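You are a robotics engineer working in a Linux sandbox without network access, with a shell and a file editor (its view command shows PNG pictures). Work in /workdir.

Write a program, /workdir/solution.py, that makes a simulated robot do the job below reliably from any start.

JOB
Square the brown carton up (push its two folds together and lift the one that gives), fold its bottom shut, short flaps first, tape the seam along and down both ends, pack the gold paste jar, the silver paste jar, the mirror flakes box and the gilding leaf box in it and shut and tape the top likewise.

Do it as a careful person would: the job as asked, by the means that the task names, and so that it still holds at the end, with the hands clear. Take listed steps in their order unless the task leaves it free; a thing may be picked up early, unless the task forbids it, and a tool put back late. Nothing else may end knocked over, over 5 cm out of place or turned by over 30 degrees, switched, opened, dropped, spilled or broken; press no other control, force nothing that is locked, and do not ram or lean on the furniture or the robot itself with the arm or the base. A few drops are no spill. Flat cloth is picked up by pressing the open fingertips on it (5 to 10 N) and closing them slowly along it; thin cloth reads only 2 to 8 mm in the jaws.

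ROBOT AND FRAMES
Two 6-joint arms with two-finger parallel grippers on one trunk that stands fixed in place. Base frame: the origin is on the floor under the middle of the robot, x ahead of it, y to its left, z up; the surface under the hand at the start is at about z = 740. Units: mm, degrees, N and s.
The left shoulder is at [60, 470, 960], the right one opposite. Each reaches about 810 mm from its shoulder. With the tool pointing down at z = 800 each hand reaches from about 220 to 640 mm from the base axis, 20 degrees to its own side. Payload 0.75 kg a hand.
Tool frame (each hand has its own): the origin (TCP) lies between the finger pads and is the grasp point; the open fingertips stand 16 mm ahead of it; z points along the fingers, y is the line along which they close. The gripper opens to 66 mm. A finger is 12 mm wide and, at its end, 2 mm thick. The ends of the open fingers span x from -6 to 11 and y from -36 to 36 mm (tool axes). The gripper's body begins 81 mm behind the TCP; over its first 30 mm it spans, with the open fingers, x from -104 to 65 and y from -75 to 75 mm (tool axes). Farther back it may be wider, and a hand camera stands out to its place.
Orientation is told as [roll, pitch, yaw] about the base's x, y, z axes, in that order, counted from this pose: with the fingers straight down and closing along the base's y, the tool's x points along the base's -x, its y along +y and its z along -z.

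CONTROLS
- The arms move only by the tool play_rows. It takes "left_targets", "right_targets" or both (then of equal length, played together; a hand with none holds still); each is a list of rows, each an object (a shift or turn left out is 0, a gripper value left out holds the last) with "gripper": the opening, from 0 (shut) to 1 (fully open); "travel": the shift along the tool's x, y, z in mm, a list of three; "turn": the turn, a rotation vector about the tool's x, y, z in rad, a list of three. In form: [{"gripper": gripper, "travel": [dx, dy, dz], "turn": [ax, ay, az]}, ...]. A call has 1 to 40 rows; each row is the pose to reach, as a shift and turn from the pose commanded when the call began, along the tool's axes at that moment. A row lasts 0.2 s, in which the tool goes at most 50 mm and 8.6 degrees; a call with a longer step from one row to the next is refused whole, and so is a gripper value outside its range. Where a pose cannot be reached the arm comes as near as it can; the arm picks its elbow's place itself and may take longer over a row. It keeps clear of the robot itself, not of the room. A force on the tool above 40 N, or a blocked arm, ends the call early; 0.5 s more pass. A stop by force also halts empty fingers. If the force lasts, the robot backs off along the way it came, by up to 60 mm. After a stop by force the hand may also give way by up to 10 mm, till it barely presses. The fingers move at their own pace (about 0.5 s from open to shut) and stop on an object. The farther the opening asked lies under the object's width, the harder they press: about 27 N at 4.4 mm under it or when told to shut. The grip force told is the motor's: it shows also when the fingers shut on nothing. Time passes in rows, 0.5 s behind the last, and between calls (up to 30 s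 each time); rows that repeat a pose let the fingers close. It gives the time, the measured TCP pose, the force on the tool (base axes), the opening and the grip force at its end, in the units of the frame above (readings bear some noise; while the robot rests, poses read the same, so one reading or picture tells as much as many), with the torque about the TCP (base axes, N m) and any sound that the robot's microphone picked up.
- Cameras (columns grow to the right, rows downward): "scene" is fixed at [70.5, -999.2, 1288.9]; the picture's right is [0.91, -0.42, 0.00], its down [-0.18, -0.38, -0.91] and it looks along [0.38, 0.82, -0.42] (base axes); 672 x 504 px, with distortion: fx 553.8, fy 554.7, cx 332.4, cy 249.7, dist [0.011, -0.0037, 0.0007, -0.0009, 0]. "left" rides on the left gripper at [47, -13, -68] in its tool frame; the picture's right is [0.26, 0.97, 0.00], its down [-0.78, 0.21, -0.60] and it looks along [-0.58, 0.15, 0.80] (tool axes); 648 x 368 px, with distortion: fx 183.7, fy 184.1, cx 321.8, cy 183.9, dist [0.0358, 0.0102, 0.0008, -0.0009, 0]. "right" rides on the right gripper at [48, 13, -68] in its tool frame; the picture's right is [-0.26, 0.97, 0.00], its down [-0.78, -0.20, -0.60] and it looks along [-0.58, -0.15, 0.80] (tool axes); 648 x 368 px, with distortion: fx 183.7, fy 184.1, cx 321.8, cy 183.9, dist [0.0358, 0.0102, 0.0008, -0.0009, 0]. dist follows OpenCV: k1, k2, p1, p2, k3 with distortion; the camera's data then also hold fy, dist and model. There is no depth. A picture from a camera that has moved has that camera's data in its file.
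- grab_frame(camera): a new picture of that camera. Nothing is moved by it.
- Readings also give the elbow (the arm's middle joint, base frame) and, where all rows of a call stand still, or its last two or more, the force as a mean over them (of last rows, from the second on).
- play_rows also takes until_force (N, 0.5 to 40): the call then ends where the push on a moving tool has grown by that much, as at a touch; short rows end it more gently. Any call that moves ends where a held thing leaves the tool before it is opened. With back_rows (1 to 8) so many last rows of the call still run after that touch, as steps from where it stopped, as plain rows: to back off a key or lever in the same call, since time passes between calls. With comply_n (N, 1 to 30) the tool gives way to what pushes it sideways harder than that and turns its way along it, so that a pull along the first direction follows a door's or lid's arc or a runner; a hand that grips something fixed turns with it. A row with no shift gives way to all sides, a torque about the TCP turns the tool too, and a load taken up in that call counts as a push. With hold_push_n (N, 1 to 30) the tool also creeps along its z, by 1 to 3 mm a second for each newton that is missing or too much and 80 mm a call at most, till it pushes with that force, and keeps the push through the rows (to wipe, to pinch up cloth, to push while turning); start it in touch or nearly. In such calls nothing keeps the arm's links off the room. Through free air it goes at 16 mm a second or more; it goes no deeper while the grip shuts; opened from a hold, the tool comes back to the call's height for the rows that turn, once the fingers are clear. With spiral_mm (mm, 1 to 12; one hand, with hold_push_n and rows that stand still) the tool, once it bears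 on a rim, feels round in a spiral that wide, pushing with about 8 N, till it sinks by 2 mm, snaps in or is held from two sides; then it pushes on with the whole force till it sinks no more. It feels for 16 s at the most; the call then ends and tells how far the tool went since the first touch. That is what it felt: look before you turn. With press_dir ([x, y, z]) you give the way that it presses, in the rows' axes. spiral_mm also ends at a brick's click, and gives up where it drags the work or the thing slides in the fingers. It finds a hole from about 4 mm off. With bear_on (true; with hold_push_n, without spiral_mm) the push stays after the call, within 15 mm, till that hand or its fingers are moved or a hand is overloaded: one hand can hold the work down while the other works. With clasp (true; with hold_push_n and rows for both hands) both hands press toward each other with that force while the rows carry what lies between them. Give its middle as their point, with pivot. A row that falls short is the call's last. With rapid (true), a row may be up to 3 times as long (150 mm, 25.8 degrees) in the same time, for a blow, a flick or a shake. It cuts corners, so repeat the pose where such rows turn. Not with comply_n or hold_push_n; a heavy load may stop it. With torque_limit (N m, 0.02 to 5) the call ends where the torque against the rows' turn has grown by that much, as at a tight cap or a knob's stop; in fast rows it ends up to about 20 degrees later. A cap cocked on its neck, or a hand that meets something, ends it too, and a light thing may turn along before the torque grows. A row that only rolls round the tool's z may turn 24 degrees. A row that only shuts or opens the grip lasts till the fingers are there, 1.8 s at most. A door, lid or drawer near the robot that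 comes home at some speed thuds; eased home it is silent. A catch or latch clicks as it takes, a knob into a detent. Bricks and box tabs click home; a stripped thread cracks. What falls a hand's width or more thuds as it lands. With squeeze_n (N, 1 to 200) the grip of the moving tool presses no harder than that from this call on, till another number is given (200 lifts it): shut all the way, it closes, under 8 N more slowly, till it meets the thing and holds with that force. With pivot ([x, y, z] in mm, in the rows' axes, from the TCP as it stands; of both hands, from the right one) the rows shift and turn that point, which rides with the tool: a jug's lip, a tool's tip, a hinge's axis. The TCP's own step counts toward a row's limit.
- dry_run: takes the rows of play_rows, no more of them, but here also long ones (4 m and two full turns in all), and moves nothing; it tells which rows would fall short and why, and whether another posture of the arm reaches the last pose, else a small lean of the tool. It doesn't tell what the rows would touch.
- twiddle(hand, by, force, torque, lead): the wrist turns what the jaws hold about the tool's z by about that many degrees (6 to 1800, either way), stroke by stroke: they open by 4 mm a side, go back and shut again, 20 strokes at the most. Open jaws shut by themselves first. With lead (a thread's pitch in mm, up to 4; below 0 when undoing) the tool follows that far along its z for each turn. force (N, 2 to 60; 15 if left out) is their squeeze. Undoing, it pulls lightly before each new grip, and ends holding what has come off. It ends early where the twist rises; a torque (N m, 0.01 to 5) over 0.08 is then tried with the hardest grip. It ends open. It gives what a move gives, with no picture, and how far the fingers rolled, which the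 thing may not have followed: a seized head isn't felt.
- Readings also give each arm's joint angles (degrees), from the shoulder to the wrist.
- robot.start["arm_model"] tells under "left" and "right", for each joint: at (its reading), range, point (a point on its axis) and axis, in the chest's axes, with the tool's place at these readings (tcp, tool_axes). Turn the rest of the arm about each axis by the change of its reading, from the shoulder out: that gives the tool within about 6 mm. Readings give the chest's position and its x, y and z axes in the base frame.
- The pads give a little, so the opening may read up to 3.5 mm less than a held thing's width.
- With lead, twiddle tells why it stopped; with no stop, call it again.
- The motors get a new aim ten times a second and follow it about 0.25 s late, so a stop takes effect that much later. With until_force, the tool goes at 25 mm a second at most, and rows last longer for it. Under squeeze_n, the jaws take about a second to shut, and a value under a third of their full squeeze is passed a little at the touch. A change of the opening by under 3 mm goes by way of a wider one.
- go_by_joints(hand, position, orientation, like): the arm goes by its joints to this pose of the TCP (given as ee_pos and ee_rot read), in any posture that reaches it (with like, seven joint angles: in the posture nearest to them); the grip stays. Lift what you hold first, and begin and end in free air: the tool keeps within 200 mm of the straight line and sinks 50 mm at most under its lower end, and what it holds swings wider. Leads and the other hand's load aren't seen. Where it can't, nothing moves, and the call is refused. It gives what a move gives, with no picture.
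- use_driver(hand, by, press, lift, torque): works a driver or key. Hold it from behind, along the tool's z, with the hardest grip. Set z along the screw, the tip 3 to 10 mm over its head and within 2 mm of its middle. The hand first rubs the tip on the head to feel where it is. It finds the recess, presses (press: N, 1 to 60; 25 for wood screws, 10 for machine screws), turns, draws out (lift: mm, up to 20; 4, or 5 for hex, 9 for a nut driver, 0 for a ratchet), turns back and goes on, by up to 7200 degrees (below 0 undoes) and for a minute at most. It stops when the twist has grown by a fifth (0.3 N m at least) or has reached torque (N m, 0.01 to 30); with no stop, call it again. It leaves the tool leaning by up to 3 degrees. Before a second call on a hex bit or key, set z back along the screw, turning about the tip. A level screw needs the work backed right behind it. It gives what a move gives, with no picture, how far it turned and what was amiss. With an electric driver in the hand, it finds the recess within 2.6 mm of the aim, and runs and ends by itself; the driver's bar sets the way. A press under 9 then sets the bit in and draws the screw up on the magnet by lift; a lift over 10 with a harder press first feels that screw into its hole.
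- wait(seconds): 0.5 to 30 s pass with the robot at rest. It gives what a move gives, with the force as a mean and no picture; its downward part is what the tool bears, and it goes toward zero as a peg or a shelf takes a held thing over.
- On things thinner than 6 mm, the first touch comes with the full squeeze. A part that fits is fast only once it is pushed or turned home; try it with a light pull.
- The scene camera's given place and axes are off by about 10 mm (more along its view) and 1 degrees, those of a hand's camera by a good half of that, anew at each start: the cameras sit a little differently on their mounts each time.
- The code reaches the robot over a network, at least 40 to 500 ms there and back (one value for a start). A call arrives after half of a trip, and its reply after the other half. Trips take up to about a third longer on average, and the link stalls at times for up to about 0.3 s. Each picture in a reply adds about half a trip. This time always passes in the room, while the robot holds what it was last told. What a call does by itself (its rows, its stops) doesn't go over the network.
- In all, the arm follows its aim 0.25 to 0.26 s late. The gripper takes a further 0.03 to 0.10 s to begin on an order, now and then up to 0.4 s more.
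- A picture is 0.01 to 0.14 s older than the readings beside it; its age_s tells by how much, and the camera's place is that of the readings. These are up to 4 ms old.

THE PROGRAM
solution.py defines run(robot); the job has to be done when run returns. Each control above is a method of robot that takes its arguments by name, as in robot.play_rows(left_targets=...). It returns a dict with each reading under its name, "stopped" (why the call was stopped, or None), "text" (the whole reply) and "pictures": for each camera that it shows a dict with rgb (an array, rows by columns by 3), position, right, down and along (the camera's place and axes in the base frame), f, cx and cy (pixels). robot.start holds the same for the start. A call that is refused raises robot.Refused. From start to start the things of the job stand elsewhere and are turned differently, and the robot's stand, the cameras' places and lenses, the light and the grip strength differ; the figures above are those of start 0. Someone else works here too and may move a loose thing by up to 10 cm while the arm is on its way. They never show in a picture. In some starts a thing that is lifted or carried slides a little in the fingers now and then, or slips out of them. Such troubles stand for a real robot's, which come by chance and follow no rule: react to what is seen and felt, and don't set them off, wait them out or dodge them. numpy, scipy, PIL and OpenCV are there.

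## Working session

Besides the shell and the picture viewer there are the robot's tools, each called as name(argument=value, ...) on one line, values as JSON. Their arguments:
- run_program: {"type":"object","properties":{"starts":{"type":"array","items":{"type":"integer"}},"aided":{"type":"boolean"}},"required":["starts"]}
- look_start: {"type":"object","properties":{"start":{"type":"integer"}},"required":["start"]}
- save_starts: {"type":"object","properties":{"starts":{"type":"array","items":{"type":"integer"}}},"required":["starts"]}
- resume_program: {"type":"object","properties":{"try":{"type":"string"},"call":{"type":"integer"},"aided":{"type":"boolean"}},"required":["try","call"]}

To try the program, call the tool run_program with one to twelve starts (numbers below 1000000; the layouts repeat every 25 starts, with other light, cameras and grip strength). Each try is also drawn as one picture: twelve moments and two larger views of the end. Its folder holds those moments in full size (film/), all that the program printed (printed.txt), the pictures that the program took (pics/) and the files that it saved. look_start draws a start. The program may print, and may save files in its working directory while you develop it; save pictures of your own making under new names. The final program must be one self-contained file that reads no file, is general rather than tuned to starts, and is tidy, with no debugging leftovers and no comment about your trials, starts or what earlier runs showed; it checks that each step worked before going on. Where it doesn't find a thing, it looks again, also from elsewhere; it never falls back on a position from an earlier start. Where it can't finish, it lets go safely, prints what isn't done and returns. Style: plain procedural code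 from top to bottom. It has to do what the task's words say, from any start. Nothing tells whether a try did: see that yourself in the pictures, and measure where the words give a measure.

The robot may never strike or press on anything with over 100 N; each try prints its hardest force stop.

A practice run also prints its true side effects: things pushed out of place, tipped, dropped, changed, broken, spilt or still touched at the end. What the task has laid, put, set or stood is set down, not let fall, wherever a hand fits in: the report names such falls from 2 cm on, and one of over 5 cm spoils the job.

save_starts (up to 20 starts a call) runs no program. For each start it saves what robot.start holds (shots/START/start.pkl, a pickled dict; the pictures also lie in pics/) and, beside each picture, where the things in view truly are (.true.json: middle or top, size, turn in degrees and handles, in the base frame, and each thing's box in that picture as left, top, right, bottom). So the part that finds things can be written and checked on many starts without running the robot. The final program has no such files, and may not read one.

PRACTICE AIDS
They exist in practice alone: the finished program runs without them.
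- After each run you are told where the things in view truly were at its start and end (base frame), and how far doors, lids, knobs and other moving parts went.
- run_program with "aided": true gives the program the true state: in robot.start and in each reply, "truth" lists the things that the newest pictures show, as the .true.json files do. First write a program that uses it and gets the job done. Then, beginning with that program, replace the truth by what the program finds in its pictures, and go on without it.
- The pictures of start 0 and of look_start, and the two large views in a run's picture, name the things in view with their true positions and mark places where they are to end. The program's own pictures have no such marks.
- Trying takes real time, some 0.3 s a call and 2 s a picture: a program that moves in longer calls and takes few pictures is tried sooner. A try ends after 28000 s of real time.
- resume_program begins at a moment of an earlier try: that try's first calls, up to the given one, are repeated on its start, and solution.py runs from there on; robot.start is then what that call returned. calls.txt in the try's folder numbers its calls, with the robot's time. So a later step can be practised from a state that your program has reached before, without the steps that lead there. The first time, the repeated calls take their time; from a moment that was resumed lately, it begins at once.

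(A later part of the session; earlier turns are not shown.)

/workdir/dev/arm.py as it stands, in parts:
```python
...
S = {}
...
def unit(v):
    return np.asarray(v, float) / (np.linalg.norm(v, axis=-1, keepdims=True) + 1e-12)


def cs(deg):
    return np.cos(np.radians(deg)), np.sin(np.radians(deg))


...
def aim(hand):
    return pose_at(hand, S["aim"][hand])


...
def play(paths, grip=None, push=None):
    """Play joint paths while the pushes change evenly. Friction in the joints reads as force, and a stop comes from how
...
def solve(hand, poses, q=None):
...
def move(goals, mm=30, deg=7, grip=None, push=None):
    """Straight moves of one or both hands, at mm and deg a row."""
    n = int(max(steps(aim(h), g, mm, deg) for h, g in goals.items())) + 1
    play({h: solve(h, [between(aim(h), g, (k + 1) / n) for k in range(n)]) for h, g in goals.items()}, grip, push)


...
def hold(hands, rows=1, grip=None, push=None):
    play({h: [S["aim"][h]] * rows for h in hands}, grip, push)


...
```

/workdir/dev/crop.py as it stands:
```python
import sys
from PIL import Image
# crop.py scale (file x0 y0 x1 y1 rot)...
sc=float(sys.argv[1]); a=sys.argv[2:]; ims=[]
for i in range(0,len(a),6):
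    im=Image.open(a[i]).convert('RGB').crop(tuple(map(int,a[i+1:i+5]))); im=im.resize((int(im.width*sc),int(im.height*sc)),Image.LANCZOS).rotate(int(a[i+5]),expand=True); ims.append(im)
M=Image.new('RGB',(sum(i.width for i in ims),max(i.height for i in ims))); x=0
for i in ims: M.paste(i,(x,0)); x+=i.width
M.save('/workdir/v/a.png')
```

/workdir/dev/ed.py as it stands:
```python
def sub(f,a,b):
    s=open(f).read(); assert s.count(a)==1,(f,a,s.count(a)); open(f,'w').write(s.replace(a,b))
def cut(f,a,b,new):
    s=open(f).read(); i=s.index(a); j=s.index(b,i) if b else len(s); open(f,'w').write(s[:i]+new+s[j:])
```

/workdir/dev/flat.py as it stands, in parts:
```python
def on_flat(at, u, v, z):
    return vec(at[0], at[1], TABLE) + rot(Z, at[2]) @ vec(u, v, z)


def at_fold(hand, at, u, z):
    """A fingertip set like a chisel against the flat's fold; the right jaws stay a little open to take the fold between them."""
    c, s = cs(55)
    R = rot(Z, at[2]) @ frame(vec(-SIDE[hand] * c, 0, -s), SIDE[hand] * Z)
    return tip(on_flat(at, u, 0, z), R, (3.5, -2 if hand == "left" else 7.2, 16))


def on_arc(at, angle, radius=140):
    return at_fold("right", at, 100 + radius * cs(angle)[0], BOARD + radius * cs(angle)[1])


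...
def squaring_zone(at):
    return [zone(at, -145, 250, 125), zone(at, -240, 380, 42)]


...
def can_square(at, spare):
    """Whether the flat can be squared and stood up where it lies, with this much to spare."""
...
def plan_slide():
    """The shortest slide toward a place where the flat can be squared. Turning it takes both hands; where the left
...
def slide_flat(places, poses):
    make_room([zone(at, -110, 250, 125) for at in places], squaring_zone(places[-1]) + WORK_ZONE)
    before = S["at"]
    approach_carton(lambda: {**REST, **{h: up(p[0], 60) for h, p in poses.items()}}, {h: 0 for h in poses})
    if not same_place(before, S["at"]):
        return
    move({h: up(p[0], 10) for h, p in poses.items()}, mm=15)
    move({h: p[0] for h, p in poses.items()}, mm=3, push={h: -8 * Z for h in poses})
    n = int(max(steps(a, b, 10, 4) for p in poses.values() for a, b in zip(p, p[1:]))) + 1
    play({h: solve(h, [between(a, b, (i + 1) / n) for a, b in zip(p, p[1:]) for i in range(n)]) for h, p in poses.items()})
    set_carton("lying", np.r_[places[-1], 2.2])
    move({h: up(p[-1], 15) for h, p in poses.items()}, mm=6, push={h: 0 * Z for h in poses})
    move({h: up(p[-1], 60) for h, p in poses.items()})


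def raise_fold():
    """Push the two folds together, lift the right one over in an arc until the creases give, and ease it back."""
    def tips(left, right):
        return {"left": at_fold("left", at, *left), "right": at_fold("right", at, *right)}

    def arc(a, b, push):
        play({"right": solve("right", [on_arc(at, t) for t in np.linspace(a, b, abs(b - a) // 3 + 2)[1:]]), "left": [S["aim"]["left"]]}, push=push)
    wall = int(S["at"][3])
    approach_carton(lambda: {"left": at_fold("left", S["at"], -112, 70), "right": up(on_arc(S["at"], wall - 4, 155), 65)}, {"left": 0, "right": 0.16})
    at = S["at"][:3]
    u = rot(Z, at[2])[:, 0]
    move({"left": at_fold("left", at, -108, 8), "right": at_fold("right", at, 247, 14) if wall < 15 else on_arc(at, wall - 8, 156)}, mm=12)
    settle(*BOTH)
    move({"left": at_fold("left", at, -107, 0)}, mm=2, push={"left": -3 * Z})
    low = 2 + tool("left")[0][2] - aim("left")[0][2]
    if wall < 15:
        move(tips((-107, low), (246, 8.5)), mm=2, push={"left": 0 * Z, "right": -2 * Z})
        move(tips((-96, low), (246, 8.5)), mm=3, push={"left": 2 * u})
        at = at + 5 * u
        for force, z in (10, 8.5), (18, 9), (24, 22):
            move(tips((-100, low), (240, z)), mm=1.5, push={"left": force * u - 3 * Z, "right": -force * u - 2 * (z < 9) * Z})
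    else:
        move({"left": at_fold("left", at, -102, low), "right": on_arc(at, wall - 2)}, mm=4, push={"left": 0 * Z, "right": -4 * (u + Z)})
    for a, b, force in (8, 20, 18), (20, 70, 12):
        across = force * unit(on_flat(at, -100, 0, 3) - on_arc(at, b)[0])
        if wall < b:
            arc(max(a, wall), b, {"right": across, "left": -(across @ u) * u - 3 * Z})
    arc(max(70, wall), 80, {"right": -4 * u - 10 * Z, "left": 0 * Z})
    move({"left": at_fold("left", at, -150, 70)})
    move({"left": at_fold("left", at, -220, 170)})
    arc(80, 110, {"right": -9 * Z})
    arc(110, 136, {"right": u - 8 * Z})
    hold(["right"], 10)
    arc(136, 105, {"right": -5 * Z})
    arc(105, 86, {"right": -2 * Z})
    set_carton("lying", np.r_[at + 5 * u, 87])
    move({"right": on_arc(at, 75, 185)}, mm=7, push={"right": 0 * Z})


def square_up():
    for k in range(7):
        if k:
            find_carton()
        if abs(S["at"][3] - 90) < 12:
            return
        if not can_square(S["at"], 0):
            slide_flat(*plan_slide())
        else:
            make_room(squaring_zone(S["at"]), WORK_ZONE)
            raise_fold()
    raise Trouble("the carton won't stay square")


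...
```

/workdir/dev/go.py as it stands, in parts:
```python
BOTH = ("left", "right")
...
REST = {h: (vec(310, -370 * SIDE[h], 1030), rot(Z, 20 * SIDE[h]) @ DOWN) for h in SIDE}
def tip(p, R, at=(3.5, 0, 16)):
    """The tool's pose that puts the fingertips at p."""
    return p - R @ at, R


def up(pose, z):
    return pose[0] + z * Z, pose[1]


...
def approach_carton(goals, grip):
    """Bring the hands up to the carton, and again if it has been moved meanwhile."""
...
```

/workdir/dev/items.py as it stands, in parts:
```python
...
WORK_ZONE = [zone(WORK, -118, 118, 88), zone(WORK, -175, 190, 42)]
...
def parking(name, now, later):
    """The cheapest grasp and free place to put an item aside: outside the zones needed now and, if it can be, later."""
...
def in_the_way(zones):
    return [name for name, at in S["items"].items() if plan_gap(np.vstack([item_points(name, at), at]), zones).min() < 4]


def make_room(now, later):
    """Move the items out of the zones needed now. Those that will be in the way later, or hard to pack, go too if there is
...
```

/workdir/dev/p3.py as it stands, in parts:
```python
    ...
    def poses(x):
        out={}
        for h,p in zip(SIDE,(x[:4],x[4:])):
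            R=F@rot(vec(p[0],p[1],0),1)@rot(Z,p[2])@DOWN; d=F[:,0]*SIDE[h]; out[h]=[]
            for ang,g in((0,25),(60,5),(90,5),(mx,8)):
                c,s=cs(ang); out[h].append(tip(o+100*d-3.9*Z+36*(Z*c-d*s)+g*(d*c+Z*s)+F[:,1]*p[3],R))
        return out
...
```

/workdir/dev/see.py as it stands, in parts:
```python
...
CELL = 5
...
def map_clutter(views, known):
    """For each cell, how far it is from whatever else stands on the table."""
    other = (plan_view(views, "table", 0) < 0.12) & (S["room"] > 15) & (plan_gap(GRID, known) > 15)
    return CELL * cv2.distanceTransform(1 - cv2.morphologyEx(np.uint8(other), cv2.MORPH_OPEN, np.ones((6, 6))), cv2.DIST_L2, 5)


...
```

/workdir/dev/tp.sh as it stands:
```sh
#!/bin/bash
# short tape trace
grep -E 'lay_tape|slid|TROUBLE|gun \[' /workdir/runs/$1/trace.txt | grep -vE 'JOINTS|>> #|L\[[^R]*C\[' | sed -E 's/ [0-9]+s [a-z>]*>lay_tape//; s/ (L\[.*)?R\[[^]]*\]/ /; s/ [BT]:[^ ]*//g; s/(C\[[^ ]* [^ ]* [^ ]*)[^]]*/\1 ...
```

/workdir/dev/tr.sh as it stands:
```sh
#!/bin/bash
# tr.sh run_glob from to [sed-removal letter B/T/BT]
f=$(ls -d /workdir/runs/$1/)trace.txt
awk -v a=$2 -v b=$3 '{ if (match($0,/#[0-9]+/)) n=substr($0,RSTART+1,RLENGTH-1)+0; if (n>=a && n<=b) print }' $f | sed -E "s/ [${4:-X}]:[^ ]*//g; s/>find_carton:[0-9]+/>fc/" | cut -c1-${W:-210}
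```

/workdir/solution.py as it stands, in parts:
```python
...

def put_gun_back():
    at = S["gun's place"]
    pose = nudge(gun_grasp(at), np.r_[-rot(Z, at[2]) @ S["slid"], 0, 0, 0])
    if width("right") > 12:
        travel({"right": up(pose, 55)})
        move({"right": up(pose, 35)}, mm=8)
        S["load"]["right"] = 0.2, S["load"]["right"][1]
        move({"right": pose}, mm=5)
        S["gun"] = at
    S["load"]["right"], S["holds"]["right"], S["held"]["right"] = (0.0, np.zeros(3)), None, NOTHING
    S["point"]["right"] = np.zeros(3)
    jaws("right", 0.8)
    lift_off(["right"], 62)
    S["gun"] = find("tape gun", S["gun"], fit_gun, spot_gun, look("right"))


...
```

```bash
cd /workdir/dev && for r in 055_start99 055_start106; do echo == $r; grep -m17 'raise_fold' ../runs/$r/trace.txt | sed -E 's/ B:.*//; s/>raise_fold//; s/ [0-9]+s / /' | cut -c1-150; done
```

```text
== 055_start99
#54 :1320 L[414 -16 823]e[1 1 1]F[2 -2 3]w0.0 q76 R[418 -408 811]e[-1 1 1]F[-6 0 2]w11.0 q117 C[413 -139 -89 2 6 0]
>>   #57 fit :1320 w1 [413 -139 -89 2] sh0.93 err[-0.3  0.3  0.   0.3] 
#58 :1323 L[414 -19 759]e[0 1 -1]F[-6 8 2]w0.0 q74 R[418 -401 763]e[-1 0 0]F[-5 1 4]w11.0 q117 C[413 -139 -89 2 6 0]
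#59 :1325 L[414 -21 754]e[0 0 2]F[-6 9 7]w0.0 q74 C[413 -139 -89 2 6 0]
#60 :1328 L[414 -22 758]e[0 -1 2]F[5 -6 -5]w0.0 q74 R[419 -400 757]e[0 -1 0]F[-6 -1 4]w11.0 q117 C[413 -139 -89 2 6 0]
#61 :1329 L[412 -32 757]e[-2 0 1]F[-7 9 3]w0.0 q71 R[419 -400 757]e[0 -1 0]F[-5 0 5]w10.9 q117 C[413 -142 -89 2 6 0]
#62 :1332 L[411 -34 756]e[-3 -1 0]F[-8 16 5]w0.0 q71 R[420 -399 757]e[1 0 0]F[-2 -9 2]w9.9 q117 C[413 -144 -89 2 6 0]
#63 :1332 L[412 -35 756]e[-2 -1 0]F[-8 24 8]w0.0 q70 R[420 -399 757]e[2 0 -1]F[-1 -15 1]w9.1 q117 C[413 -144 -89 2 6 0]
#64 :1332 L[412 -35 756]e[-2 -2 0]F[-6 25 7]w0.0 q70 R[419 -398 772]e[1 1 1]F[5 -18 -4]w8.3 q118 C[413 -145 -89 8 14 0]
#65 :1338 L[412 -35 756]e[-2 -2 0]F[-3 18 6]w0.0 q70 R[419 -391 801]e[0 -1 0]F[6 -15 -1]w9.1 q118 C[413 -145 -89 20 28 0]
#66 :1338 L[412 -35 755]e[-2 -2 -1]F[-1 8 2]w0.0 q70 R[418 -302 887]e[0 5 3]F[1 -4 2]w11.0 q115 C[413 -147 -88 74 71 0]
#67 :1339 L[412 -35 754]e[-2 -2 -2]F[-5 5 2]w0.0 q70 R[417 -283 891]e[0 0 1]F[-2 -3 2]w11.2 q114 C[413 -147 -88 82 73 0]
#68 :1340 L[415 16 823]e[1 -1 1]F[6 -7 -4]w0.0 q83 C[413 -147 -88 82 73 0]
#69 :1341 L[414 86 923]e[1 -1 1]F[7 -6 -1]w0.0 q92 C[412 -86 -89 32 41 0]
#70 :1342 L[413 87 923]e[0 0 1]F[6 -6 -2]w0.0 q93 R[415 -213 879]e[-1 -2 -5]F[-6 -3 1]w11.0 q110 C[412 -86 -89 32 41 0]
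#71 :1343 L[412 87 923]e[0 0 1]F[6 -6 -2]w0.0 q93 R[414 -162 845]e[-1 -3 -5]F[-5 -3 3]w11.0 q106 C[412 -86 -89 32 41 0]
#72 :1344 R[415 -161 845]e[-1 -3 -5]F[-4 -3 2]w11.0 q106 C[412 -86 -89 32 41 0]
== 055_start106
#67 :1320 L[342 -66 823]e[0 0 1]F[-4 6 2]w0.0 q82 R[492 -429 813]e[-1 1 1]F[-8 1 2]w10.9 q87 C[385 -181 -67 2 6 0]
>>   #70 fit :1320 w1 [385 -181 -67 3] sh0.74 err[-0.3  0.4 -0.   0.9] 
#71 :1323 L[343 -70 761]e[0 0 1]F[-4 6 4]w0.0 q81 R[489 -422 764]e[-1 0 1]F[2 -1 3]w10.9 q87 C[385 -181 -67 2 6 0]
#72 :1325 L[344 -72 754]e[0 -1 2]F[-6 9 7]w0.0 q80 C[385 -181 -67 2 6 0]
#73 :1328 L[343 -72 758]e[0 -1 2]F[5 -8 -4]w0.0 q80 R[488 -421 758]e[-1 0 1]F[0 -2 6]w10.5 q87 C[385 -181 -67 2 6 0]
#74 :1329 L[348 -82 760]e[0 -1 4]F[-8 15 8]w0.0 q76 R[488 -422 758]e[-1 -1 0]F[1 -3 7]w9.8 q87 C[388 -188 -67 2 6 0]
#75 :1332 L[348 -83 760]e[0 -1 4]F[-1 2 2]w0.0 q76 C[388 -188 -67 2 6 0]
#76 :1332 L[348 -83 760]e[0 0 4]F[-11 21 11]w0.0 q76 R[488 -422 758]e[-1 -2 0]F[2 -10 6]w9.8 q88 C[388 -188 -67 2 6 0]
#77 :1332 L[348 -83 761]e[0 0 4]F[-5 12 4]w0.0 q76 C[388 -188 -67 2 6 0]
#78 :1332 L[348 -89 764]e[0 -6 8]F[-3 5 3]w0.0 q76 R[484 -400 759]e[-5 20 1]F[1 0 0]w10.9 q88 C[380 -167 -67 2 6 0]
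#79 :1332 R[483 -400 759]e[-6 20 1]F[-6 1 1]w10.9 q88 C[379 -166 -67 2 6 0]
#80 :1332 L[349 -92 766]e[1 -10 10]F[-4 8 2]w0.0 q75 R[480 -393 769]e[-9 27 -2]F[6 -1 -4]w10.9 q88 C[379 -164 -67 2 6 0]
#81 :1338 L[349 -93 767]e[1 -10 11]F[3 -6 -2]w0.0 q75 R[480 -393 769]e[-9 27 -2]F[-3 1 -2]w10.9 q88 C[379 -164 -67 2 6 0]
#82 :1338 L[349 -93 766]e[1 -10 10]F[-1 3 1]w0.0 q75 R[479 -393 798]e[-6 20 -3]F[8 0 -4]w10.9 q89 C[379 -164 -67 2 6 0]
#83 :1338 L[348 -92 765]e[0 -9 9]F[1 0 -1]w0.0 q75 R[479 -393 797]e[-6 20 -3]F[6 -1 -2]w10.9 q89 C[379 -164 -67 2 6 0]
#84 :1338 L[347 -91 763]e[-1 -8 6]F[-2 2 4]w0.0 q75 R[449 -325 880]e[-5 10 -4]F[9 0 -2]w10.9 q96 C[379 -164 -67 2 6 0]
#85 :1339 L[347 -91 763]e[-1 -8 6]F[4 -7 4]w0.0 q75 R[441 -311 881]e[-3 2 -9]F[9 1 -2]w10.9 q98 C[379 -164 -67 2 6 0]
```

```bash
cd /workdir/dev && python3 - <<'E'
exec(open('ed.py').read())
sub('flat.py','''    def arc(a, b, push):
        play({"right": solve("right", [on_arc(at, t) for t in np.linspace(a, b, abs(b - a) // 3 + 2)[1:]]), "left": [S["aim"]["left"]]}, push=push)
''','''    def arc(a, b, push, left=()):
        play({"right": solve("right", [on_arc(at, t) for t in np.linspace(a, b, abs(b - a) // 3 + 2)[1:]]),
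              "left": solve("left", [at_fold("left", at, *spot) for spot in left]) or [S["aim"]["left"]]}, push=push)
''')
sub('flat.py','''up(on_arc(S["at"], wall - 4, 155), 65)}, {"left": 0, "right": 0.16})''','''up(on_arc(S["at"], wall - 4, 155), 65)},
                    {"left": 0, "right": 0.16 if wall < 15 else 0.4})''')
sub('flat.py','''if wall < 15 else on_arc(at, wall - 8, 156)}, mm=12)''','''if wall < 15 else tip(*on_arc(at, wall), (0, 0, 20))}, mm=12)''')
sub('flat.py','low = 2 + tool','low = tool')
sub('flat.py','''on_arc(at, wall - 2)}, mm=4, push={"left": 0 * Z, "right": -4 * (u + Z)})
''','''on_arc(at, wall - 1)}, mm=4, push={"left": 2 * u, "right": -2 * (u + Z)})
        hold(BOTH, 3, {"right": 0.16}, {"left": 9 * u - 3 * Z, "right": 12 * unit(on_flat(at, 60, 0, 3) - aim("right")[0])})
''')
cut('flat.py','    arc(max(70, wall), 80,','    arc(110, 136','''    arc(max(70, wall), 81, {"right": -4 * u - 15 * Z, "left": 0 * Z})
    arc(81, 110, {"right": -10 * Z}, np.linspace((-100, 0), (-220, 170), 9)[1:])
''')
sub('flat.py','''    before = S["at"]
    approach_carton(lambda: {**REST, **{h: up(p[0], 60) for h, p in poses.items()}}, {h: 0 for h in poses})''','''    before, high = S["at"], 55 + 140 * cs(S["at"][3])[1]
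    approach_carton(lambda: {**REST, **{h: up(p[0], high) for h, p in poses.items()}}, {h: 0 for h in poses})''')
sub('flat.py','move({h: up(p[-1], 60) for h, p in poses.items()})','move({h: up(p[-1], high) for h, p in poses.items()})')
sub('flat.py','''        if not can_square(S["at"], 0):
            slide_flat(*plan_slide())
        else:
            make_room(squaring_zone(S["at"]), WORK_ZONE)''','''        needed = squaring_zone(S["at"])
        if not can_square(S["at"], 0) or S["at"][3] > 15 and not all(parking(name, needed, []) for name in in_the_way(needed)):
            slide_flat(*plan_slide())
        else:
            make_room(needed, WORK_ZONE)''')
sub('see.py','''    return CELL * cv2.distanceTransform(1 - cv2.morphologyEx(np.uint8(other), cv2.MORPH_OPEN, np.ones((6, 6))), cv2.DIST_L2, 5)''','''    return CELL * cv2.distanceTransform(1 - cv2.morphologyEx(np.uint8(other), cv2.MORPH_OPEN, np.ones((6, 6))), cv2.DIST_L2, 5).clip(0, 99)''')
E
./tp.sh 055_start104 | sed -n '3,27p'; echo; ./tp.sh 055_start91 | sed -n '3,24p'
```

```text
#28 65s slid>put_>take_item:1056 e[1 0 0]F[5 2 0]w66.0 C[339 -97 -62]  
>>   #29 sil slid>put_>take>find:937 [619 53 4] moved[-4 4 0] sh0.79 err[0 5 0]
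>>   #31 sil slid>put_>take>find:937 [619 54 -3] moved[0 0 -7] sh0.86 err[-1 6 0]
>>   #40 sil slid>put_>find:937 [514 119 -60] moved[4 -1 2] sh0.88 err[3 4 0]
#41 84s slid>put_>take_item:1056 e[-1 0 0]F[2 2 0]w66.0 C[339 -97 -62]  
>>   #42 mir slid>put_>take>find:937 [396 88 70] moved[2 -2 0] sh0.93 err[2 1 0]
>>   #44 mir slid>put_>take>find:937 [396 88 70] moved[0 0 0] sh0.88 err[2 1 0]
>>   #53 mir slid>put_>find:937 [470 202 -33] moved[0 2 0] sh0.93 err[1 5 0]
#54 103s slid>put_>take_item:1056 e[0 0 1]F[-11 -8 1]w66.0 C[339 -98 -62]  
>>   #55 gil slid>put_>take>find:937 [565 -77 232] moved[-2 0 0] sh0.77 err[0 2 -1]
#56 105s slid>put_>take_item:1063 e[1 1 2]F[-7 -6 2]w66.0 C[339 -98 -62]  
#57 106s slid>put_>take_item:1064 e[1 1 -1]F[14 10 -3]w66.0 C[339 -98 -62]  
>>   #58 gil slid>put_>take>find:937 [564 -77 232] moved[0 0 0] sh0.63 err[0 2 -1]
#59 107s slid>put_>take_item:1066 e[1 2 0]F[-3 -1 -2]w66.0 C[339 -98 -62]  
#60 108s slid>put_>take_item:1066 e[1 1 1]F[-11 -9 3]w66.0 C[339 -98 -62]  
#61 109s slid>put_>take_item:1067 e[1 2 1]F[0 0 -1]w66.0 C[339 -98 -62]  
#62 111s slid>put_>take_item:1067 e[2 2 1]F[-3 -3 4]w48.2 C[339 -98 -62]  
#63 112s slid>put_>take_item:1076 e[1 2 0]F[12 8 -2]w48.2 C[339 -98 -62] gil[91 200 -10]t0 
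#64 113s slid>put_aside:1161 e[1 1 -1]F[9 6 -1]w48.2 C[339 -98 -62] gil[91 199 -12]t0 
#65 115s slid>put_aside:1161 e[2 1 0]F[11 5 -2]w48.2 C[339 -98 -62] gil[202 178 -10]t0 
#66 116s slid>put_aside:1162 e[0 0 0]F[-9 -5 1]w48.2 C[339 -98 -62] gil[203 184 -61]t0 
#67 118s slid>put_aside:1164 e[1 0 1]F[-10 -4 2]w48.2 C[339 -98 -62] gil[203 186 -79]t0 
#68 119s slid>put_aside:1164 e[3 1 1]F[-10 -5 2]w63.2 C[339 -98 -62] gil[203 187 -79]t0 
#69 120s slid>put_aside:1166 e[2 0 1]F[8 5 -2]w63.2 C[339 -98 -62]  
>>   #70 gil slid>put_>find:937 [600 -190 27] moved[0 0 0] sh0.79 err[1 1 0]

#28 72s slid>put_>take_item:1056 e[0 -1 0]F[6 2 0]w66.0 C[372 -127 -69]  
>>   #29 gil slid>put_>take>find:937 [454 69 109] moved[-1 1 -1] sh0.88 err[-1 2 0]
>>   #32 gil slid>put_>take>find:937 [453 69 109] moved[0 0 0] sh0.84 err[-1 2 0]
>>   #41 gil slid>put_>find:937 [450 189 -36] moved[0 -1 0] sh0.74 err[-2 1 0]
#42 94s slid>put_>take_item:1056 e[-2 -1 0]F[2 1 -1]w66.0 C[372 -127 -69]  
>>   #43 mir slid>put_>take>find:937 [337 96 121] moved[0 0 0] sh0.00 err[-83 5 5]
#44 97s slid>put_>take>find:941 e[0 -2 1]F[-3 -8 -2]w66.0 C[372 -127 -69]  
>>   #47 mir slid>put_>take>find:942 [419 92 296] moved[0 0 0] sh0.83 err[0 1 -1]
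#48 103s slid>put_>take_item:1056 e[-2 0 0]F[6 2 1]w66.0 C[372 -127 -69]  
>>   #49 mir slid>put_>take>find:937 [418 93 296] moved[-1 1 0] sh0.88 err[-1 2 0]
>>   #52 mir slid>put_>take>find:937 [418 93 296] moved[0 0 0] sh0.86 err[-1 2 -1]
>>   #61 mir slid>put_>find:937 [510 249 -1] moved[0 -1 0] sh0.72 err[-1 1 0]
#62 125s >slide_flat:1300 e[-2 -2 3]F[-5 -3 2]w0.0 C[372 -127 -69]  
>>   #65 fit >slide_flat:1300 w1 [372 -125 -69 2] sh0.82 err[-0.5  1.6  0.1  0.4] 
#66 130s >slide_flat:1303 e[-3 -2 0]F[-1 -1 4]w0.0 C[372 -127 -69]  
#67 131s >slide_flat:1304 e[-2 -1 5]F[-6 -5 20]w0.0 C[372 -127 -69]  
#68 132s >slide_flat:1306 e[-1 0 5]F[-8 -3 16]w0.0 C[371 -127 -68]  
#69 137s >slide_flat:1306 e[7 -1 5]F[8 -1 8]w0.0 C[412 -103 -101]  
#70 138s >slide_flat:1308 e[1 0 2]F[3 2 -5]w0.0 C[411 -102 -102]  
#71 139s >slide_flat:1309 e[1 1 1]F[0 -1 -4]w0.0 C[411 -102 -102]  
>>   #174 gun [453 -487 5] moved[0 0 0] sh0.87 err[-0.1 -0.6  1.7]
>>   #181 slid fit [3 0 2 -1 2 0] 0.88
```

```bash
cd /workdir/dev && cat > tp.py <<'E'
"""tp.py run_glob [first line offset] [last]: one compact line per taping: roller x,y,z at each lay_tape line (r=rip s=snap)"""
import sys,re,glob
for d in sorted(glob.glob(f'/workdir/runs/{sys.argv[1]}*/')):
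    print('--',d.split('/')[-2]); cur=[]; last=None
    def flush():
        global cur
        if len(cur)>3:
            a=int(sys.argv[2]) if len(sys.argv)>2 else 0; b=int(sys.argv[3]) if len(sys.argv)>3 else 99
            print(cur[0][4],' '.join(f"{k-cur[0][0]}:{r}{s}" for k,r,s,g,n in cur if a<=k-cur[0][0]<=b),'g',cur[-1][3])
        cur=[]
    for l in open(d+'trace.txt'):
        m=re.match(r'#(\d+) .*lay_tape:(\d+) .*R\[.* gun(\[.*?\]\[.*?\]) roller\[(.*?)\](.*)',l)
        if m:
            s=''.join(w[0] for w in re.findall('rip|snap|thud',m[5])); k=int(m[2]); r=m[4].replace(' ',',')
            if cur and cur[-1][0]==k and not s and not cur[-1][2] and abs(int(r.split(',')[2])-int(cur[-1][1].split(',')[2]))<8: cur.pop()
            cur.append((k,r,s,m[3],'#'+m[1]))
        elif 'put_gun_back' in l: flush()
    flush()
E
python3 tp.py 055 21 32; sed -n '1689p;1710p;1718p' ../solution.py
```

```text
-- 055_start104
#194 21:-83,-5,11rrr 23:-86,-11,10rr 24:-97,-15,10 25:-112,-15,5 26:-137,-17,-1 27:-138,-19,-27 28:-128,-18,-27 29:-117,-23,-25 29:-118,-24,-46 29:-117,-25,-25 29:-118,-26,-45 29:-118,-27,-27 29:-118,-27,-46 g [6 -2 -6][6 0 -8]
#282 21:-71,-17,10s g [7 2 -6][-4 0 2]
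#335 21:-77,-11,10rrrr 23:-84,-17,11 24:-94,-16,11 25:-109,-14,4 26:-134,-14,-1 27:-134,-16,-27 28:-125,-15,-27 29:-118,-15,-25 29:-118,-17,-45 29:-118,-19,-27 29:-118,-20,-47 29:-118,-21,-28 29:-119,-22,-50 g [4 -5 -3][7 -4 -9]
#402 21:-74,-8,10rrrr 23:-80,-9,11 24:-93,-9,9r 25:-108,-8,4 26:-132,-10,0 27:-135,-9,-28 28:-125,-9,-29 29:-117,-9,-24 29:-117,-10,-25r 29:-117,-11,-45r 31:-118,-12,-44 31:-120,-13,-42s g [6 1 -4][2 -2 -6]
#681 21:-78,-5,9rrrr 23:-85,-9,10r 24:-97,-7,10 25:-109,-7,7 26:-135,-8,2 27:-138,-6,-25 28:-127,-7,-26 29:-118,-7,-20 29:-118,-11,-22r 29:-117,-10,-41 31:-117,-12,-39r 31:-120,-12,-37s g [4 1 -4][6 -2 -6]
-- 055_start106
#227 21:-47,-11,9rr 23:-65,-15,11r 24:-76,-15,11 25:-84,-13,11 26:-117,-17,-3 27:-120,-18,-30 28:-118,-16,-33 29:-117,-13,-35 29:-118,-14,-52 29:-119,-19,-35 29:-120,-19,-51 29:-121,-22,-34 29:-122,-26,-55 g [7 -3 2][11 -8 -8]
#315 21:-73,-4,11rrrr 23:-77,-14,11 24:-89,-12,9r 25:-97,-12,10 26:-124,-12,4 27:-127,-12,-24 28:-119,-12,-22 29:-119,-11,-21r 29:-117,-15,-23 29:-117,-14,-44 29:-118,-16,-28 29:-117,-15,-44 29:-118,-19,-28 29:-119,-18,-45 g [2 -1 -4][6 -1 -8]
-- 055_start109
#198 21:-69,6,10rrrr 23:-82,0,11 24:-94,1,10r 25:-104,5,8 26:-134,4,-1 27:-134,3,-28 28:-124,3,-28 29:-116,4,-25 29:-117,3,-26r 29:-118,2,-45r 31:-118,0,-44 31:-120,-1,-41s g [1 2 4][1 -2 -5]
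#471 21:-72,-6,10rrrr 23:-78,-9,10 24:-89,-7,10r 25:-101,-4,10 26:-130,-5,0 27:-133,-6,-29 28:-123,-7,-29 29:-118,-4,-28 29:-117,-7,-28r 29:-117,-7,-46r 31:-117,-7,-47sr g [3 1 4][6 -1 -5]
-- 055_start112
-- 055_start88
#163 21:-70,-4,10rrrr 23:-77,-5,11 24:-90,-4,10r 25:-99,-1,10 26:-124,-3,6 27:-126,-3,-20 28:-118,0,-22 29:-118,-1,-21r 29:-116,2,-20 29:-117,-1,-41r 31:-117,-2,-42r 31:-119,-3,-39rs g [4 2 -2][2 -1 -6]
#435 21:-72,-1,10rrrr 23:-77,-4,10 24:-88,-4,10r 25:-94,-5,10 26:-123,-7,2 27:-125,-8,-26 28:-119,-5,-26 29:-118,-4,-26r 29:-117,-6,-25 29:-117,-6,-45r 31:-117,-8,-46srsr g [3 2 0][2 -1 -6]
-- 055_start91
#182 21:-75,-2,10rrrr 23:-85,-4,10r 24:-97,-1,10 25:-104,-1,11 26:-129,-1,6 27:-133,-3,-21 28:-122,-4,-21 29:-118,-3,-18 29:-117,-3,-20r 29:-117,-5,-39r 31:-118,-8,-40r 31:-120,-5,-36s g [4 3 -4][1 -1 -6]
#459 21:-81,-7,10rrrr 23:-88,-9,10r 24:-108,-8,6 25:-105,-7,10 26:-132,-8,9 27:-132,-9,-19 28:-121,-6,-18 29:-120,-7,-16 29:-119,-7,-19r 29:-117,-16,-42r 31:-118,-18,-37 31:-119,-17,-35s g [3 2 -2][5 -2 -6]
-- 055_start95
#207 21:-78,-7,10rrr 23:-82,-6,9r 24:-94,-5,9r 25:-100,-8,10 26:-127,-10,4 27:-129,-11,-23 28:-120,-8,-23 29:-117,-6,-19 29:-116,-8,-22r 29:-117,-8,-44r 31:-118,-8,-43 31:-120,-9,-40s g [-1 4 -3][1 4 -4]
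#483 21:-80,-11,10rrr 23:-79,-15,10r 24:-89,-16,11 25:-97,-13,9 26:-125,-16,2 27:-128,-14,-26 28:-118,-15,-25 29:-117,-14,-25 29:-116,-15,-48 29:-117,-18,-30 29:-117,-17,-46 29:-118,-17,-31 29:-117,-19,-50 g [-2 2 -2][6 -3 -9]
#554 21:-79,-7,10rrr 23:-72,-19,11 24:-83,-20,10 25:-90,-17,10 26:-123,-19,-2 27:-121,-23,-29 28:-118,-21,-30 29:-117,-20,-31 29:-118,-22,-51 29:-119,-25,-37 29:-120,-26,-56 29:-119,-28,-39 29:-121,-30,-58 g [-4 1 -2][8 -6 -10]
#634 21:-78,-11,10rrr 23:-83,-11,10 24:-92,-13,11r 25:-99,-11,10 26:-126,-12,6 27:-127,-12,-22 28:-119,-11,-19 29:-118,-12,-18 29:-117,-12,-17r 29:-117,-15,-42 31:-116,-16,-41 31:-120,-16,-39s g [-1 4 -3][2 4 -4]
-- 055_start99
    approach_carton(lambda: {**holding("across", 85), **roller_at(90, 60, -108, aside=100)}, {"left": 1})
    if not roll(-76, 11, -105, 3, down=10, mm=6):
    press_on_wall(-115, -16, -37, -145)
```

```bash
cd /workdir/dev && cat > tq.py <<'E'
import sys,re,glob,numpy as np,collections
np.set_printoptions(precision=0,suppress=True,linewidth=200)
T=collections.defaultdict(list)
for pat in sys.argv[1:]:
  for d in sorted(glob.glob(f'/workdir/runs/{pat}*/')):
    cur={}
    for l in open(d+'trace.txt'):
        m=re.match(r'#(\d+) .*lay_tape:(\d+) .*R\[.*?\]e\[(.*?)\]F\[(.*?)\]w([\d.]+).* C\[(.*?)\].* gun\[(.*?)\]\[(.*?)\] roller\[(.*?)\](.*)',l)
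        if m: cur[int(m[2])]=np.array(' '.join(m.group(9,7,8,3,5,6)).split(),float)[:16]
        elif 'put_gun_back' in l:
            if len(cur)>10:
                k0=min(cur)
                for k,v in cur.items(): T[k-k0].append(v-np.r_[np.zeros(13),cur[k0][13:]])
            cur={}
f=lambda v:','.join('%d'%round(x) for x in v)
for k in sorted(T):
    a=np.array(T[k]); m,s=a.mean(0),a.std(0)
    print(k,len(a),' '.join(f"{n}[{f(m[i:j])}]±[{f(s[i:j])}]" for n,i,j in(('roller',0,3),('slid',3,6),('turn',6,9),('e',9,12),('C',13,16))),'w%.1f'%m[12])
E
python3 tq.py 055; grep -h -A1 'slid fit' ../runs/055_start{95,104}/out.txt | grep -v '^--' | cut -c1-90 | awk 'NR%4==3||NR%4==0' | paste - - ; grep -h 'fit tape>lay_tape:1706' ../runs/055*/out.txt | sed -E 's/.*sh/sh/; s/ B:.*//' | tr '\n' ' '
```

```text
0 17 roller[89,-90,58]±[3,9,3] slid[1,3,-4]±[3,1,3] turn[-2,2,0]±[1,2,0] e[0,1,-2]±[1,2,2] C[0,0,0]±[0,0,0] w21.6
4 17 roller[94,9,37]±[3,9,4] slid[1,3,-4]±[4,1,3] turn[-1,2,0]±[1,2,1] e[0,1,-3]±[1,1,1] C[0,0,0]±[0,0,0] w21.6
6 17 roller[126,-1,21]±[2,3,3] slid[1,2,-4]±[4,1,3] turn[-2,2,-1]±[1,2,0] e[0,1,-3]±[1,2,2] C[0,0,0]±[0,0,0] w21.6
7 17 roller[128,-1,-49]±[3,4,3] slid[1,2,-4]±[4,0,3] turn[-1,2,-1]±[1,2,1] e[-1,1,-3]±[1,1,1] C[0,0,0]±[0,0,0] w21.6
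8 17 roller[115,1,-21]±[1,4,3] slid[2,3,-4]±[4,1,3] turn[-2,2,6]±[1,2,1] e[-4,4,-4]±[1,1,2] C[0,0,0]±[0,0,0] w22.8
9 17 roller[116,1,-10]±[1,4,3] slid[2,3,-4]±[4,1,3] turn[-2,2,6]±[1,2,1] e[-4,4,-4]±[1,1,2] C[0,0,0]±[0,0,0] w22.8
10 17 roller[87,5,11]±[7,5,2] slid[3,3,-4]±[4,1,3] turn[-1,2,1]±[1,2,2] e[-5,5,-1]±[1,1,2] C[0,0,0]±[0,0,0] w21.7
11 17 roller[76,2,11]±[7,4,1] slid[3,3,-4]±[4,1,3] turn[-1,2,1]±[1,2,1] e[0,1,-1]±[2,2,2] C[0,0,0]±[0,0,0] w21.7
12 17 roller[75,1,10]±[9,5,1] slid[3,3,-4]±[4,1,3] turn[-1,2,1]±[1,2,1] e[0,0,3]±[2,2,2] C[0,0,0]±[0,0,0] w21.7
13 17 roller[40,-3,10]±[8,5,0] slid[3,3,-4]±[4,1,3] turn[-2,1,1]±[1,2,1] e[2,-1,3]±[1,1,2] C[0,0,0]±[0,1,0] w21.7
21 17 roller[-74,-7,10]±[8,5,0] slid[2,3,-4]±[4,1,3] turn[-2,1,1]±[1,2,1] e[2,0,2]±[1,1,3] C[0,0,0]±[0,1,0] w21.7
23 16 roller[-80,-10,10]±[6,5,1] slid[1,3,-3]±[3,1,3] turn[-2,0,5]±[2,2,1] e[0,-1,-2]±[1,1,2] C[0,0,0]±[0,1,0] w22.4
24 16 roller[-92,-9,10]±[7,6,1] slid[1,3,-3]±[3,2,3] turn[-2,0,5]±[1,1,1] e[1,0,-2]±[1,1,2] C[0,0,0]±[0,1,0] w22.4
25 16 roller[-101,-8,9]±[7,6,2] slid[2,3,-3]±[3,2,3] turn[0,1,0]±[1,1,1] e[-1,0,-2]±[1,1,2] C[0,0,0]±[0,1,0] w21.7
26 16 roller[-128,-10,2]±[5,6,3] slid[3,3,-3]±[3,2,2] turn[-1,1,-1]±[1,1,1] e[-1,0,-3]±[1,1,2] C[0,0,0]±[0,1,0] w21.6
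27 16 roller[-130,-10,-25]±[5,7,3] slid[2,2,-3]±[3,2,2] turn[-1,1,-1]±[1,1,1] e[0,-1,-3]±[1,2,2] C[0,0,0]±[0,1,0] w21.6
28 16 roller[-122,-9,-25]±[3,6,4] slid[3,2,-3]±[3,2,2] turn[0,1,-1]±[1,1,1] e[-1,0,-2]±[2,1,2] C[0,0,0]±[0,1,0] w21.7
29 16 roller[-118,-14,-46]±[2,9,5] slid[2,0,-2]±[3,2,2] turn[5,-2,-8]±[2,2,1] e[2,0,1]±[3,1,2] C[1,-1,0]±[2,2,1] w22.9
31 10 roller[-119,-9,-40]±[1,5,4] slid[3,1,-2]±[2,2,2] turn[4,-2,-7]±[1,1,1] e[2,0,-1]±[2,2,3] C[0,0,0]±[0,1,0] w22.7
36 10 roller[-153,-11,-42]±[2,6,2] slid[2,1,-2]±[2,2,2] turn[4,-2,-6]±[1,1,0] e[0,0,-2]±[2,1,1] C[0,0,0]±[0,1,0] w22.3
37 10 roller[-157,-7,54]±[4,6,3] slid[3,2,-1]±[2,1,3] turn[3,0,-5]±[2,2,1] e[0,1,-2]±[1,1,1] C[0,0,0]±[0,1,0] w22.0
  #216 slid fit [-7 3 -12 -1 0 -1] 0.82	  #216 slid [0 0 0]  gun[-4 3 -5][0 1 0] roller[94 10 43]
  #491 slid fit [-5 4 -10 0 -1 -1] 0.84	  #491 slid [0 0 0]  gun[-4 3 -4][0 0 0] roller[91 8 40]
  #562 slid fit [-7 7 -12 -1 -1 -3] 0.83	  #562 slid [0 0 0]  gun[-5 3 -4][0 0 0] roller[84 13 41]
  #642 slid fit [-7 4 -11 0 -1 -1] 0.83	  #642 slid [0 0 0]  gun[-3 3 -4][-1 0 -1] roller[93 2 43]
  #202 slid fit [9 4 -15 -6 7 0] 0.87	  #202 slid [0 0 0]  gun[7 2 -10][-1 6 -1] roller[95 33 31]
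  #290 slid fit [5 1 -11 -4 3 -3] 0.84	  #290 slid [0 0 0]  gun[6 1 -8][-2 4 0] roller[95 20 31]
  #343 slid fit [4 3 -11 -2 2 -2] 0.87	  #343 slid [0 0 0]  gun[4 1 -7][-3 3 0] roller[96 17 34]
  #412 slid fit [5 4 -11 -3 1 -2] 0.87	  #412 slid [0 0 0]  gun[4 2 -6][-1 2 -1] roller[95 14 34]
  #690 slid fit [3 2 -9 -1 0 -1] 0.82	  #690 slid [0 0 0]  gun[3 2 -5][-2 1 0] roller[96 8 36]
sh0.87 err[-0.5 -0.2  0.  -0.2] sh0.77 err[-0.2  1.3  2.   1.7] sh0.88 err[-0.5 -0.2  0.2 -0. ] sh0.87 err[-0.   0.2  0.   0.1] sh0.84 err[-0.   1.2  1.7  2.3] sh0.89 err[2.2 4.5 1.1 2.1] sh0.85 err[2.2 3.6 1.2 2.4] sh0.87 err[-2.5  0.8  0.7  1.5] sh0.91 err[-1.6 -1.2  1.9  2.4] sh0.87 err[0.3 1.3 1.  1.3] sh0.89 err[ 0.7 -1.   1.3  2.6] sh0.88 err[-1.8 -2.1  0.7  6.6] sh0.83 err[-4.4 -0.8  3.4  4.2] sh0.88 err[-1.2  3.3  2.3  1.4] sh0.91 err[-0.8  0.   3.4  3. ] sh0.90 err[ 3.5 -3.   1.7  5.8] sh0.88 err[-0.4 -1.2  3.5  3.3] 
```

```bash
cd /workdir/dev && a=""; for r in 88 91 95 104 109; do a="$a ../runs/055_start$r/end-160.png 190 90 440 330 180"; done; python3 crop.py 1.1 $a; cp ../v/a.png /tmp/a1.png 2>/dev/null || cp v/a.png /tmp/a1.png; a=""; for r in 88 91 95 104 109; do a="$a ../runs/055_start$r/end150.png 230 90 480 330 180"; done; python3 crop.py 1.1 $a; ls ../v/a.png v/a.png; python3 -c "
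import cv2,numpy as np,os
p='/workdir/v/a.png'
cv2.imwrite(p,np.vstack([cv2.imread('/tmp/a1.png'),cv2.imread(p)]))"
```

```text
../v/a.pngls: cannot access 'v/a.png': No such file or directory
```

View /workdir/v/a.png

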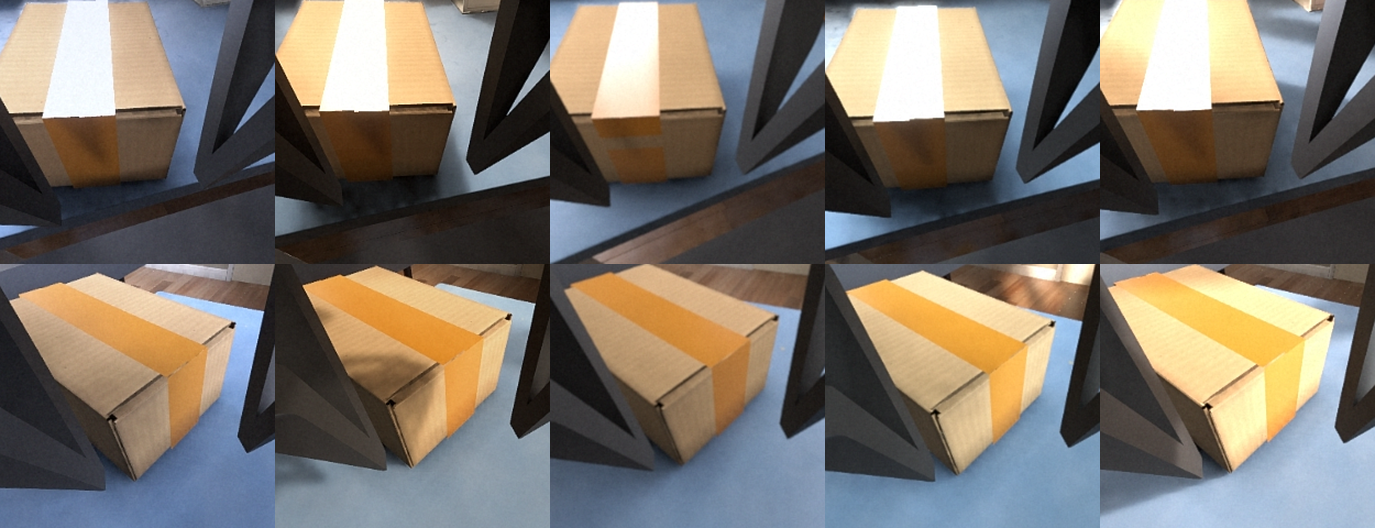

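```bash
cd /workdir/dev && grep -E 'gun \[|slid|TROUBLE' ../runs/055_start106/out.txt | cut -c1-100; ./tr.sh 055_start106 204 212 BT | sed -E 's/L\[[^R]*R\[/R[/; s/ C\[[^]]*\]//' | grep -v '>>' | cut -c1-150;  ./tr.sh 055_start106 396 407 BT | sed -E 's/L\[[^R]*R\[/R[/; s/ C\[[^]]*\]//' | grep -v '>>' | cut -c1-150
```

```text
  #27 gun [387 -601 12] moved[2 4 0] sh0.53 err[ -9612.  -10600.4  -9987.5]
  #198 gun [386 -602 13] moved[-1 -1 1] sh0.42 err[-0.8 -1.2  1. ]
  #205 slid fit [2 0 1 0 4 0] 0.67
  #205 slid [0 0 0]  gun[-1 1 0][-2 3 0] roller[294 -528 -123]
TROUBLE Trouble('stopped in row 8 (right hand): the held thing left the tool; the commanded pose is 
  #213 gun [389 -613 19] moved[2 -11 6] sh0.81 err[-0.4  0.1  0.9]
  #219 gun [389 -614 19] moved[0 -1 1] sh0.42 err[-0.4 -0.7  1.9]
  #226 slid fit [1 3 1 -1 5 -1] 0.77
  #226 slid [0 0 0]  gun[1 1 0][-2 4 1] roller[296 -518 -128]
  #236 slid fit [-4 1 -12 -3 2 -2] 0.94
  #236 slid [0 0 0]  gun[3 3 -4][-2 3 0] roller[97 12 35]
TROUBLE Trouble("the tape didn't stick to the carton's end") [('tape_seam', 1736), ('lay_tape', 1718
  #283 gun [398 -607 6] moved[11 -4 -7] sh0.47 err[ 0.6 -0.7  0.9]
  #305 gun [400 -607 6] moved[2 0 0] sh0.40 err[ 2.9 -0.8  1.1]
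  #314 slid fit [-1 0 0 -1 4 0] 0.67
  #314 slid [0 0 0]  gun[-2 1 -2][-1 3 0] roller[355 -525 -126]
  #323 slid fit [-3 -3 -12 0 5 2] 0.93
  #323 slid [0 0 0]  gun[2 3 -6][-1 5 0] roller[98 20 36]
TROUBLE Trouble("the tape didn't stick to the carton's end") [('tape_seam', 1736), ('lay_tape', 1718
  #366 gun [393 -613 13] moved[6 -11 1] sh0.44 err[-0.6 -0.7  0.7]
  #369 gun [393 -612 13] moved[-2 3 1] sh0.40 err[ 0.2 -0.1  0.3]
  #391 gun [393 -613 14] moved[-1 -1 1] sh0.42 err[-0.6 -1.3  1.1]
  #400 slid fit [0 4 -22 -6 5 -1] 0.58
TROUBLE Trouble('the tape gun has slid in the fingers') [('tape_seam', 1735), ('take_gun', 1627), ('
  #407 gun [387 -617 14] moved[-5 -4 0] sh0.81 err[ 0.1 -0.1  1. ]
#206 360s tape>lay_tape:1689 R[403 -602 866]e[-9 -471 -311]F[1 -1 3]w0.0 q135 gun[-76 50 -111][24 -3 -26] roller[298 -522 -136]  
#207 361s tape>lay_tape:1689 gun[-75 48 -111][24 -3 -25] roller[298 -522 -136]  
#208 362s tape>lay_tape:1689 gun[-75 47 -111][23 -3 -25] roller[298 -522 -136]  
#209 364s >get_clear:1842 L[300 106 1129]e[1 0 -1]F[0 0 -4]w65.9 q85 gun[-76 47 -111][23 -3 -25] roller[298 -522 -136]  
#210 366s >get_clear:1842 R[379 -610 934]e[1 1 3]F[0 1 -5]w0.0 q134 gun[-44 64 -173][24 -3 -25] roller[298 -522 -136]  
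#211 367s get_>put_gun_back:1641 R[379 -611 934]e[1 0 3]F[1 -1 -4]w52.6 q134  
#212 368s get_>put_gun_back:1642 R[378 -612 993]e[0 -1 0]F[0 0 -6]w52.6 q127  
#396 713s tape>take_gun:1616 R[330 -646 755]e[0 1 0]F[-2 4 4]w52.6g0 q141  
#397 714s tape>take_gun:1618 R[330 -646 755]e[0 0 0]F[-2 4 4]w21.4g31 q141  
#398 716s tape>take_gun:1626 R[330 -647 808]e[1 -1 3]F[1 -3 -5]w0.0g24 q142 gun[-3 -1 -54][0 -8 -1] roller[352 -516 -136]  
#401 718s >get_clear:1842 L[291 126 1083]e[8 -15 -66]F[0 0 1]w65.9 q101 gun[-3 -2 -54][0 -8 -1] roller[352 -516 -136]  
#402 719s >get_clear:1842 gun[-3 -2 -54][0 -8 -1] roller[352 -516 -136]  
#403 720s >get_clear:1842 gun[-3 -1 -54][0 -8 -1] roller[352 -516 -136]  
#404 722s >get_clear:1842 R[309 -652 875]e[2 0 4]F[0 2 -4]w0.0 q141 gun[27 0 -117][0 -8 -1] roller[352 -516 -136]  
#405 723s get_>put_gun_back:1641 R[309 -652 875]e[2 -1 4]F[1 0 -2]w53.0 q141  
#406 724s get_>put_gun_back:1642 R[307 -652 932]e[0 0 -1]F[0 1 -5]w53.0 q137  
```

```bash
cd /workdir/dev && cat h.py t9.py | cut -c1-220
```

```text
import pickle,sys,glob
for f in 'arm cam room see go items flat box main'.split(): exec(compile(open(f'/workdir/dev/{f}.py').read(),f+'.py','exec'))
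np.set_printoptions(precision=1, suppress=True, linewidth=200)
class R0: start={}
begin(R0)
def fits(run):
    V={};out=[]
    with open(glob.glob(f'/workdir/runs/{run}/fits.pkl')[0],'rb') as f:
        while 1:
            try: k,d=pickle.load(f)
            except EOFError: break
            if k=='view': V[d['id']]=d
            else: d['kind']=k; d['views']=[V[i] for i in d['views']]; out.append(d)
    return out
def states(run): return pickle.load(open(glob.glob(f'/workdir/runs/{run}/states.pkl')[0],'rb'))
exec(open('h.py').read())
import re
lat=lambda x:(x[:3]+(rot(x[3:],1)-np.eye(3))@(ROLLER-GUN_GRIP)); ims=[]
for run in sorted(glob.glob('/workdir/runs/'+sys.argv[1])):
  for d in fits(run.split('/')[-1]):
    if d['kind']!='held' or d['views'][0]['name']!='left': continue
    S.update(d['S']); S['held']['right']=np.zeros((0,4)); L,v=d['views']; hand=pose_at('right',v['q']+S['offset']['right']); t=vec(*re.findall(r'-?\d+',d['true']))
    def shape(x):
        G = compose(hand, gun_in_hand(x[:3], x[3:]))
        (_, handle), (_, reel) = gun_parts(G)
        return [("roll",reel),("roll",drum(block(G,ROLLER,(11,11,24)))),("roll",G[0]+np.array([(x,y,z) for x,y in((70,51),(149,-43)) for z in(-24,24)])@G[1].T), ("other", handle)]
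    print(run[-11:],d['n'],t.astype(int),'true %.0f'%lat(t[:6])[2],end=' ')
    for vs in [L],[v],[L,v]:
        x,sh=fit(shape,np.zeros(6),vec(5,2,5,2,3,3),vs,7); print('|',x.round().astype(int),'%.0f'%lat(x)[2],round(sh,2),end=' ')
    print()
    im=cv2.resize(L['rgb'][...,::-1],None,fx=3,fy=3)
    for xx,c in (t[:6],(0,255,0)),(x,(255,255,0)):
        w,_,_=outline(L,shape(xx))
        for p in project(L,w@np.vstack([p for _,p in shape(xx)])): cv2.circle(im,tuple(map(int,3*p+1)),2,c,-1)
    o,F=rim()
    for u,w in [(u,0) for u in range(-40,101,20)]+[(100,w) for w in range(-70,71,20)]: cv2.circle(im,tuple(map(int,3*project(L,o+F@vec(u,w,BOARD))+1)),2,(255,0,0),-1)
    ims.append(im[240:900,660:1320][::-1,::-1])
cv2.imwrite('../v/a.png',np.hstack(ims[-3:]))
```

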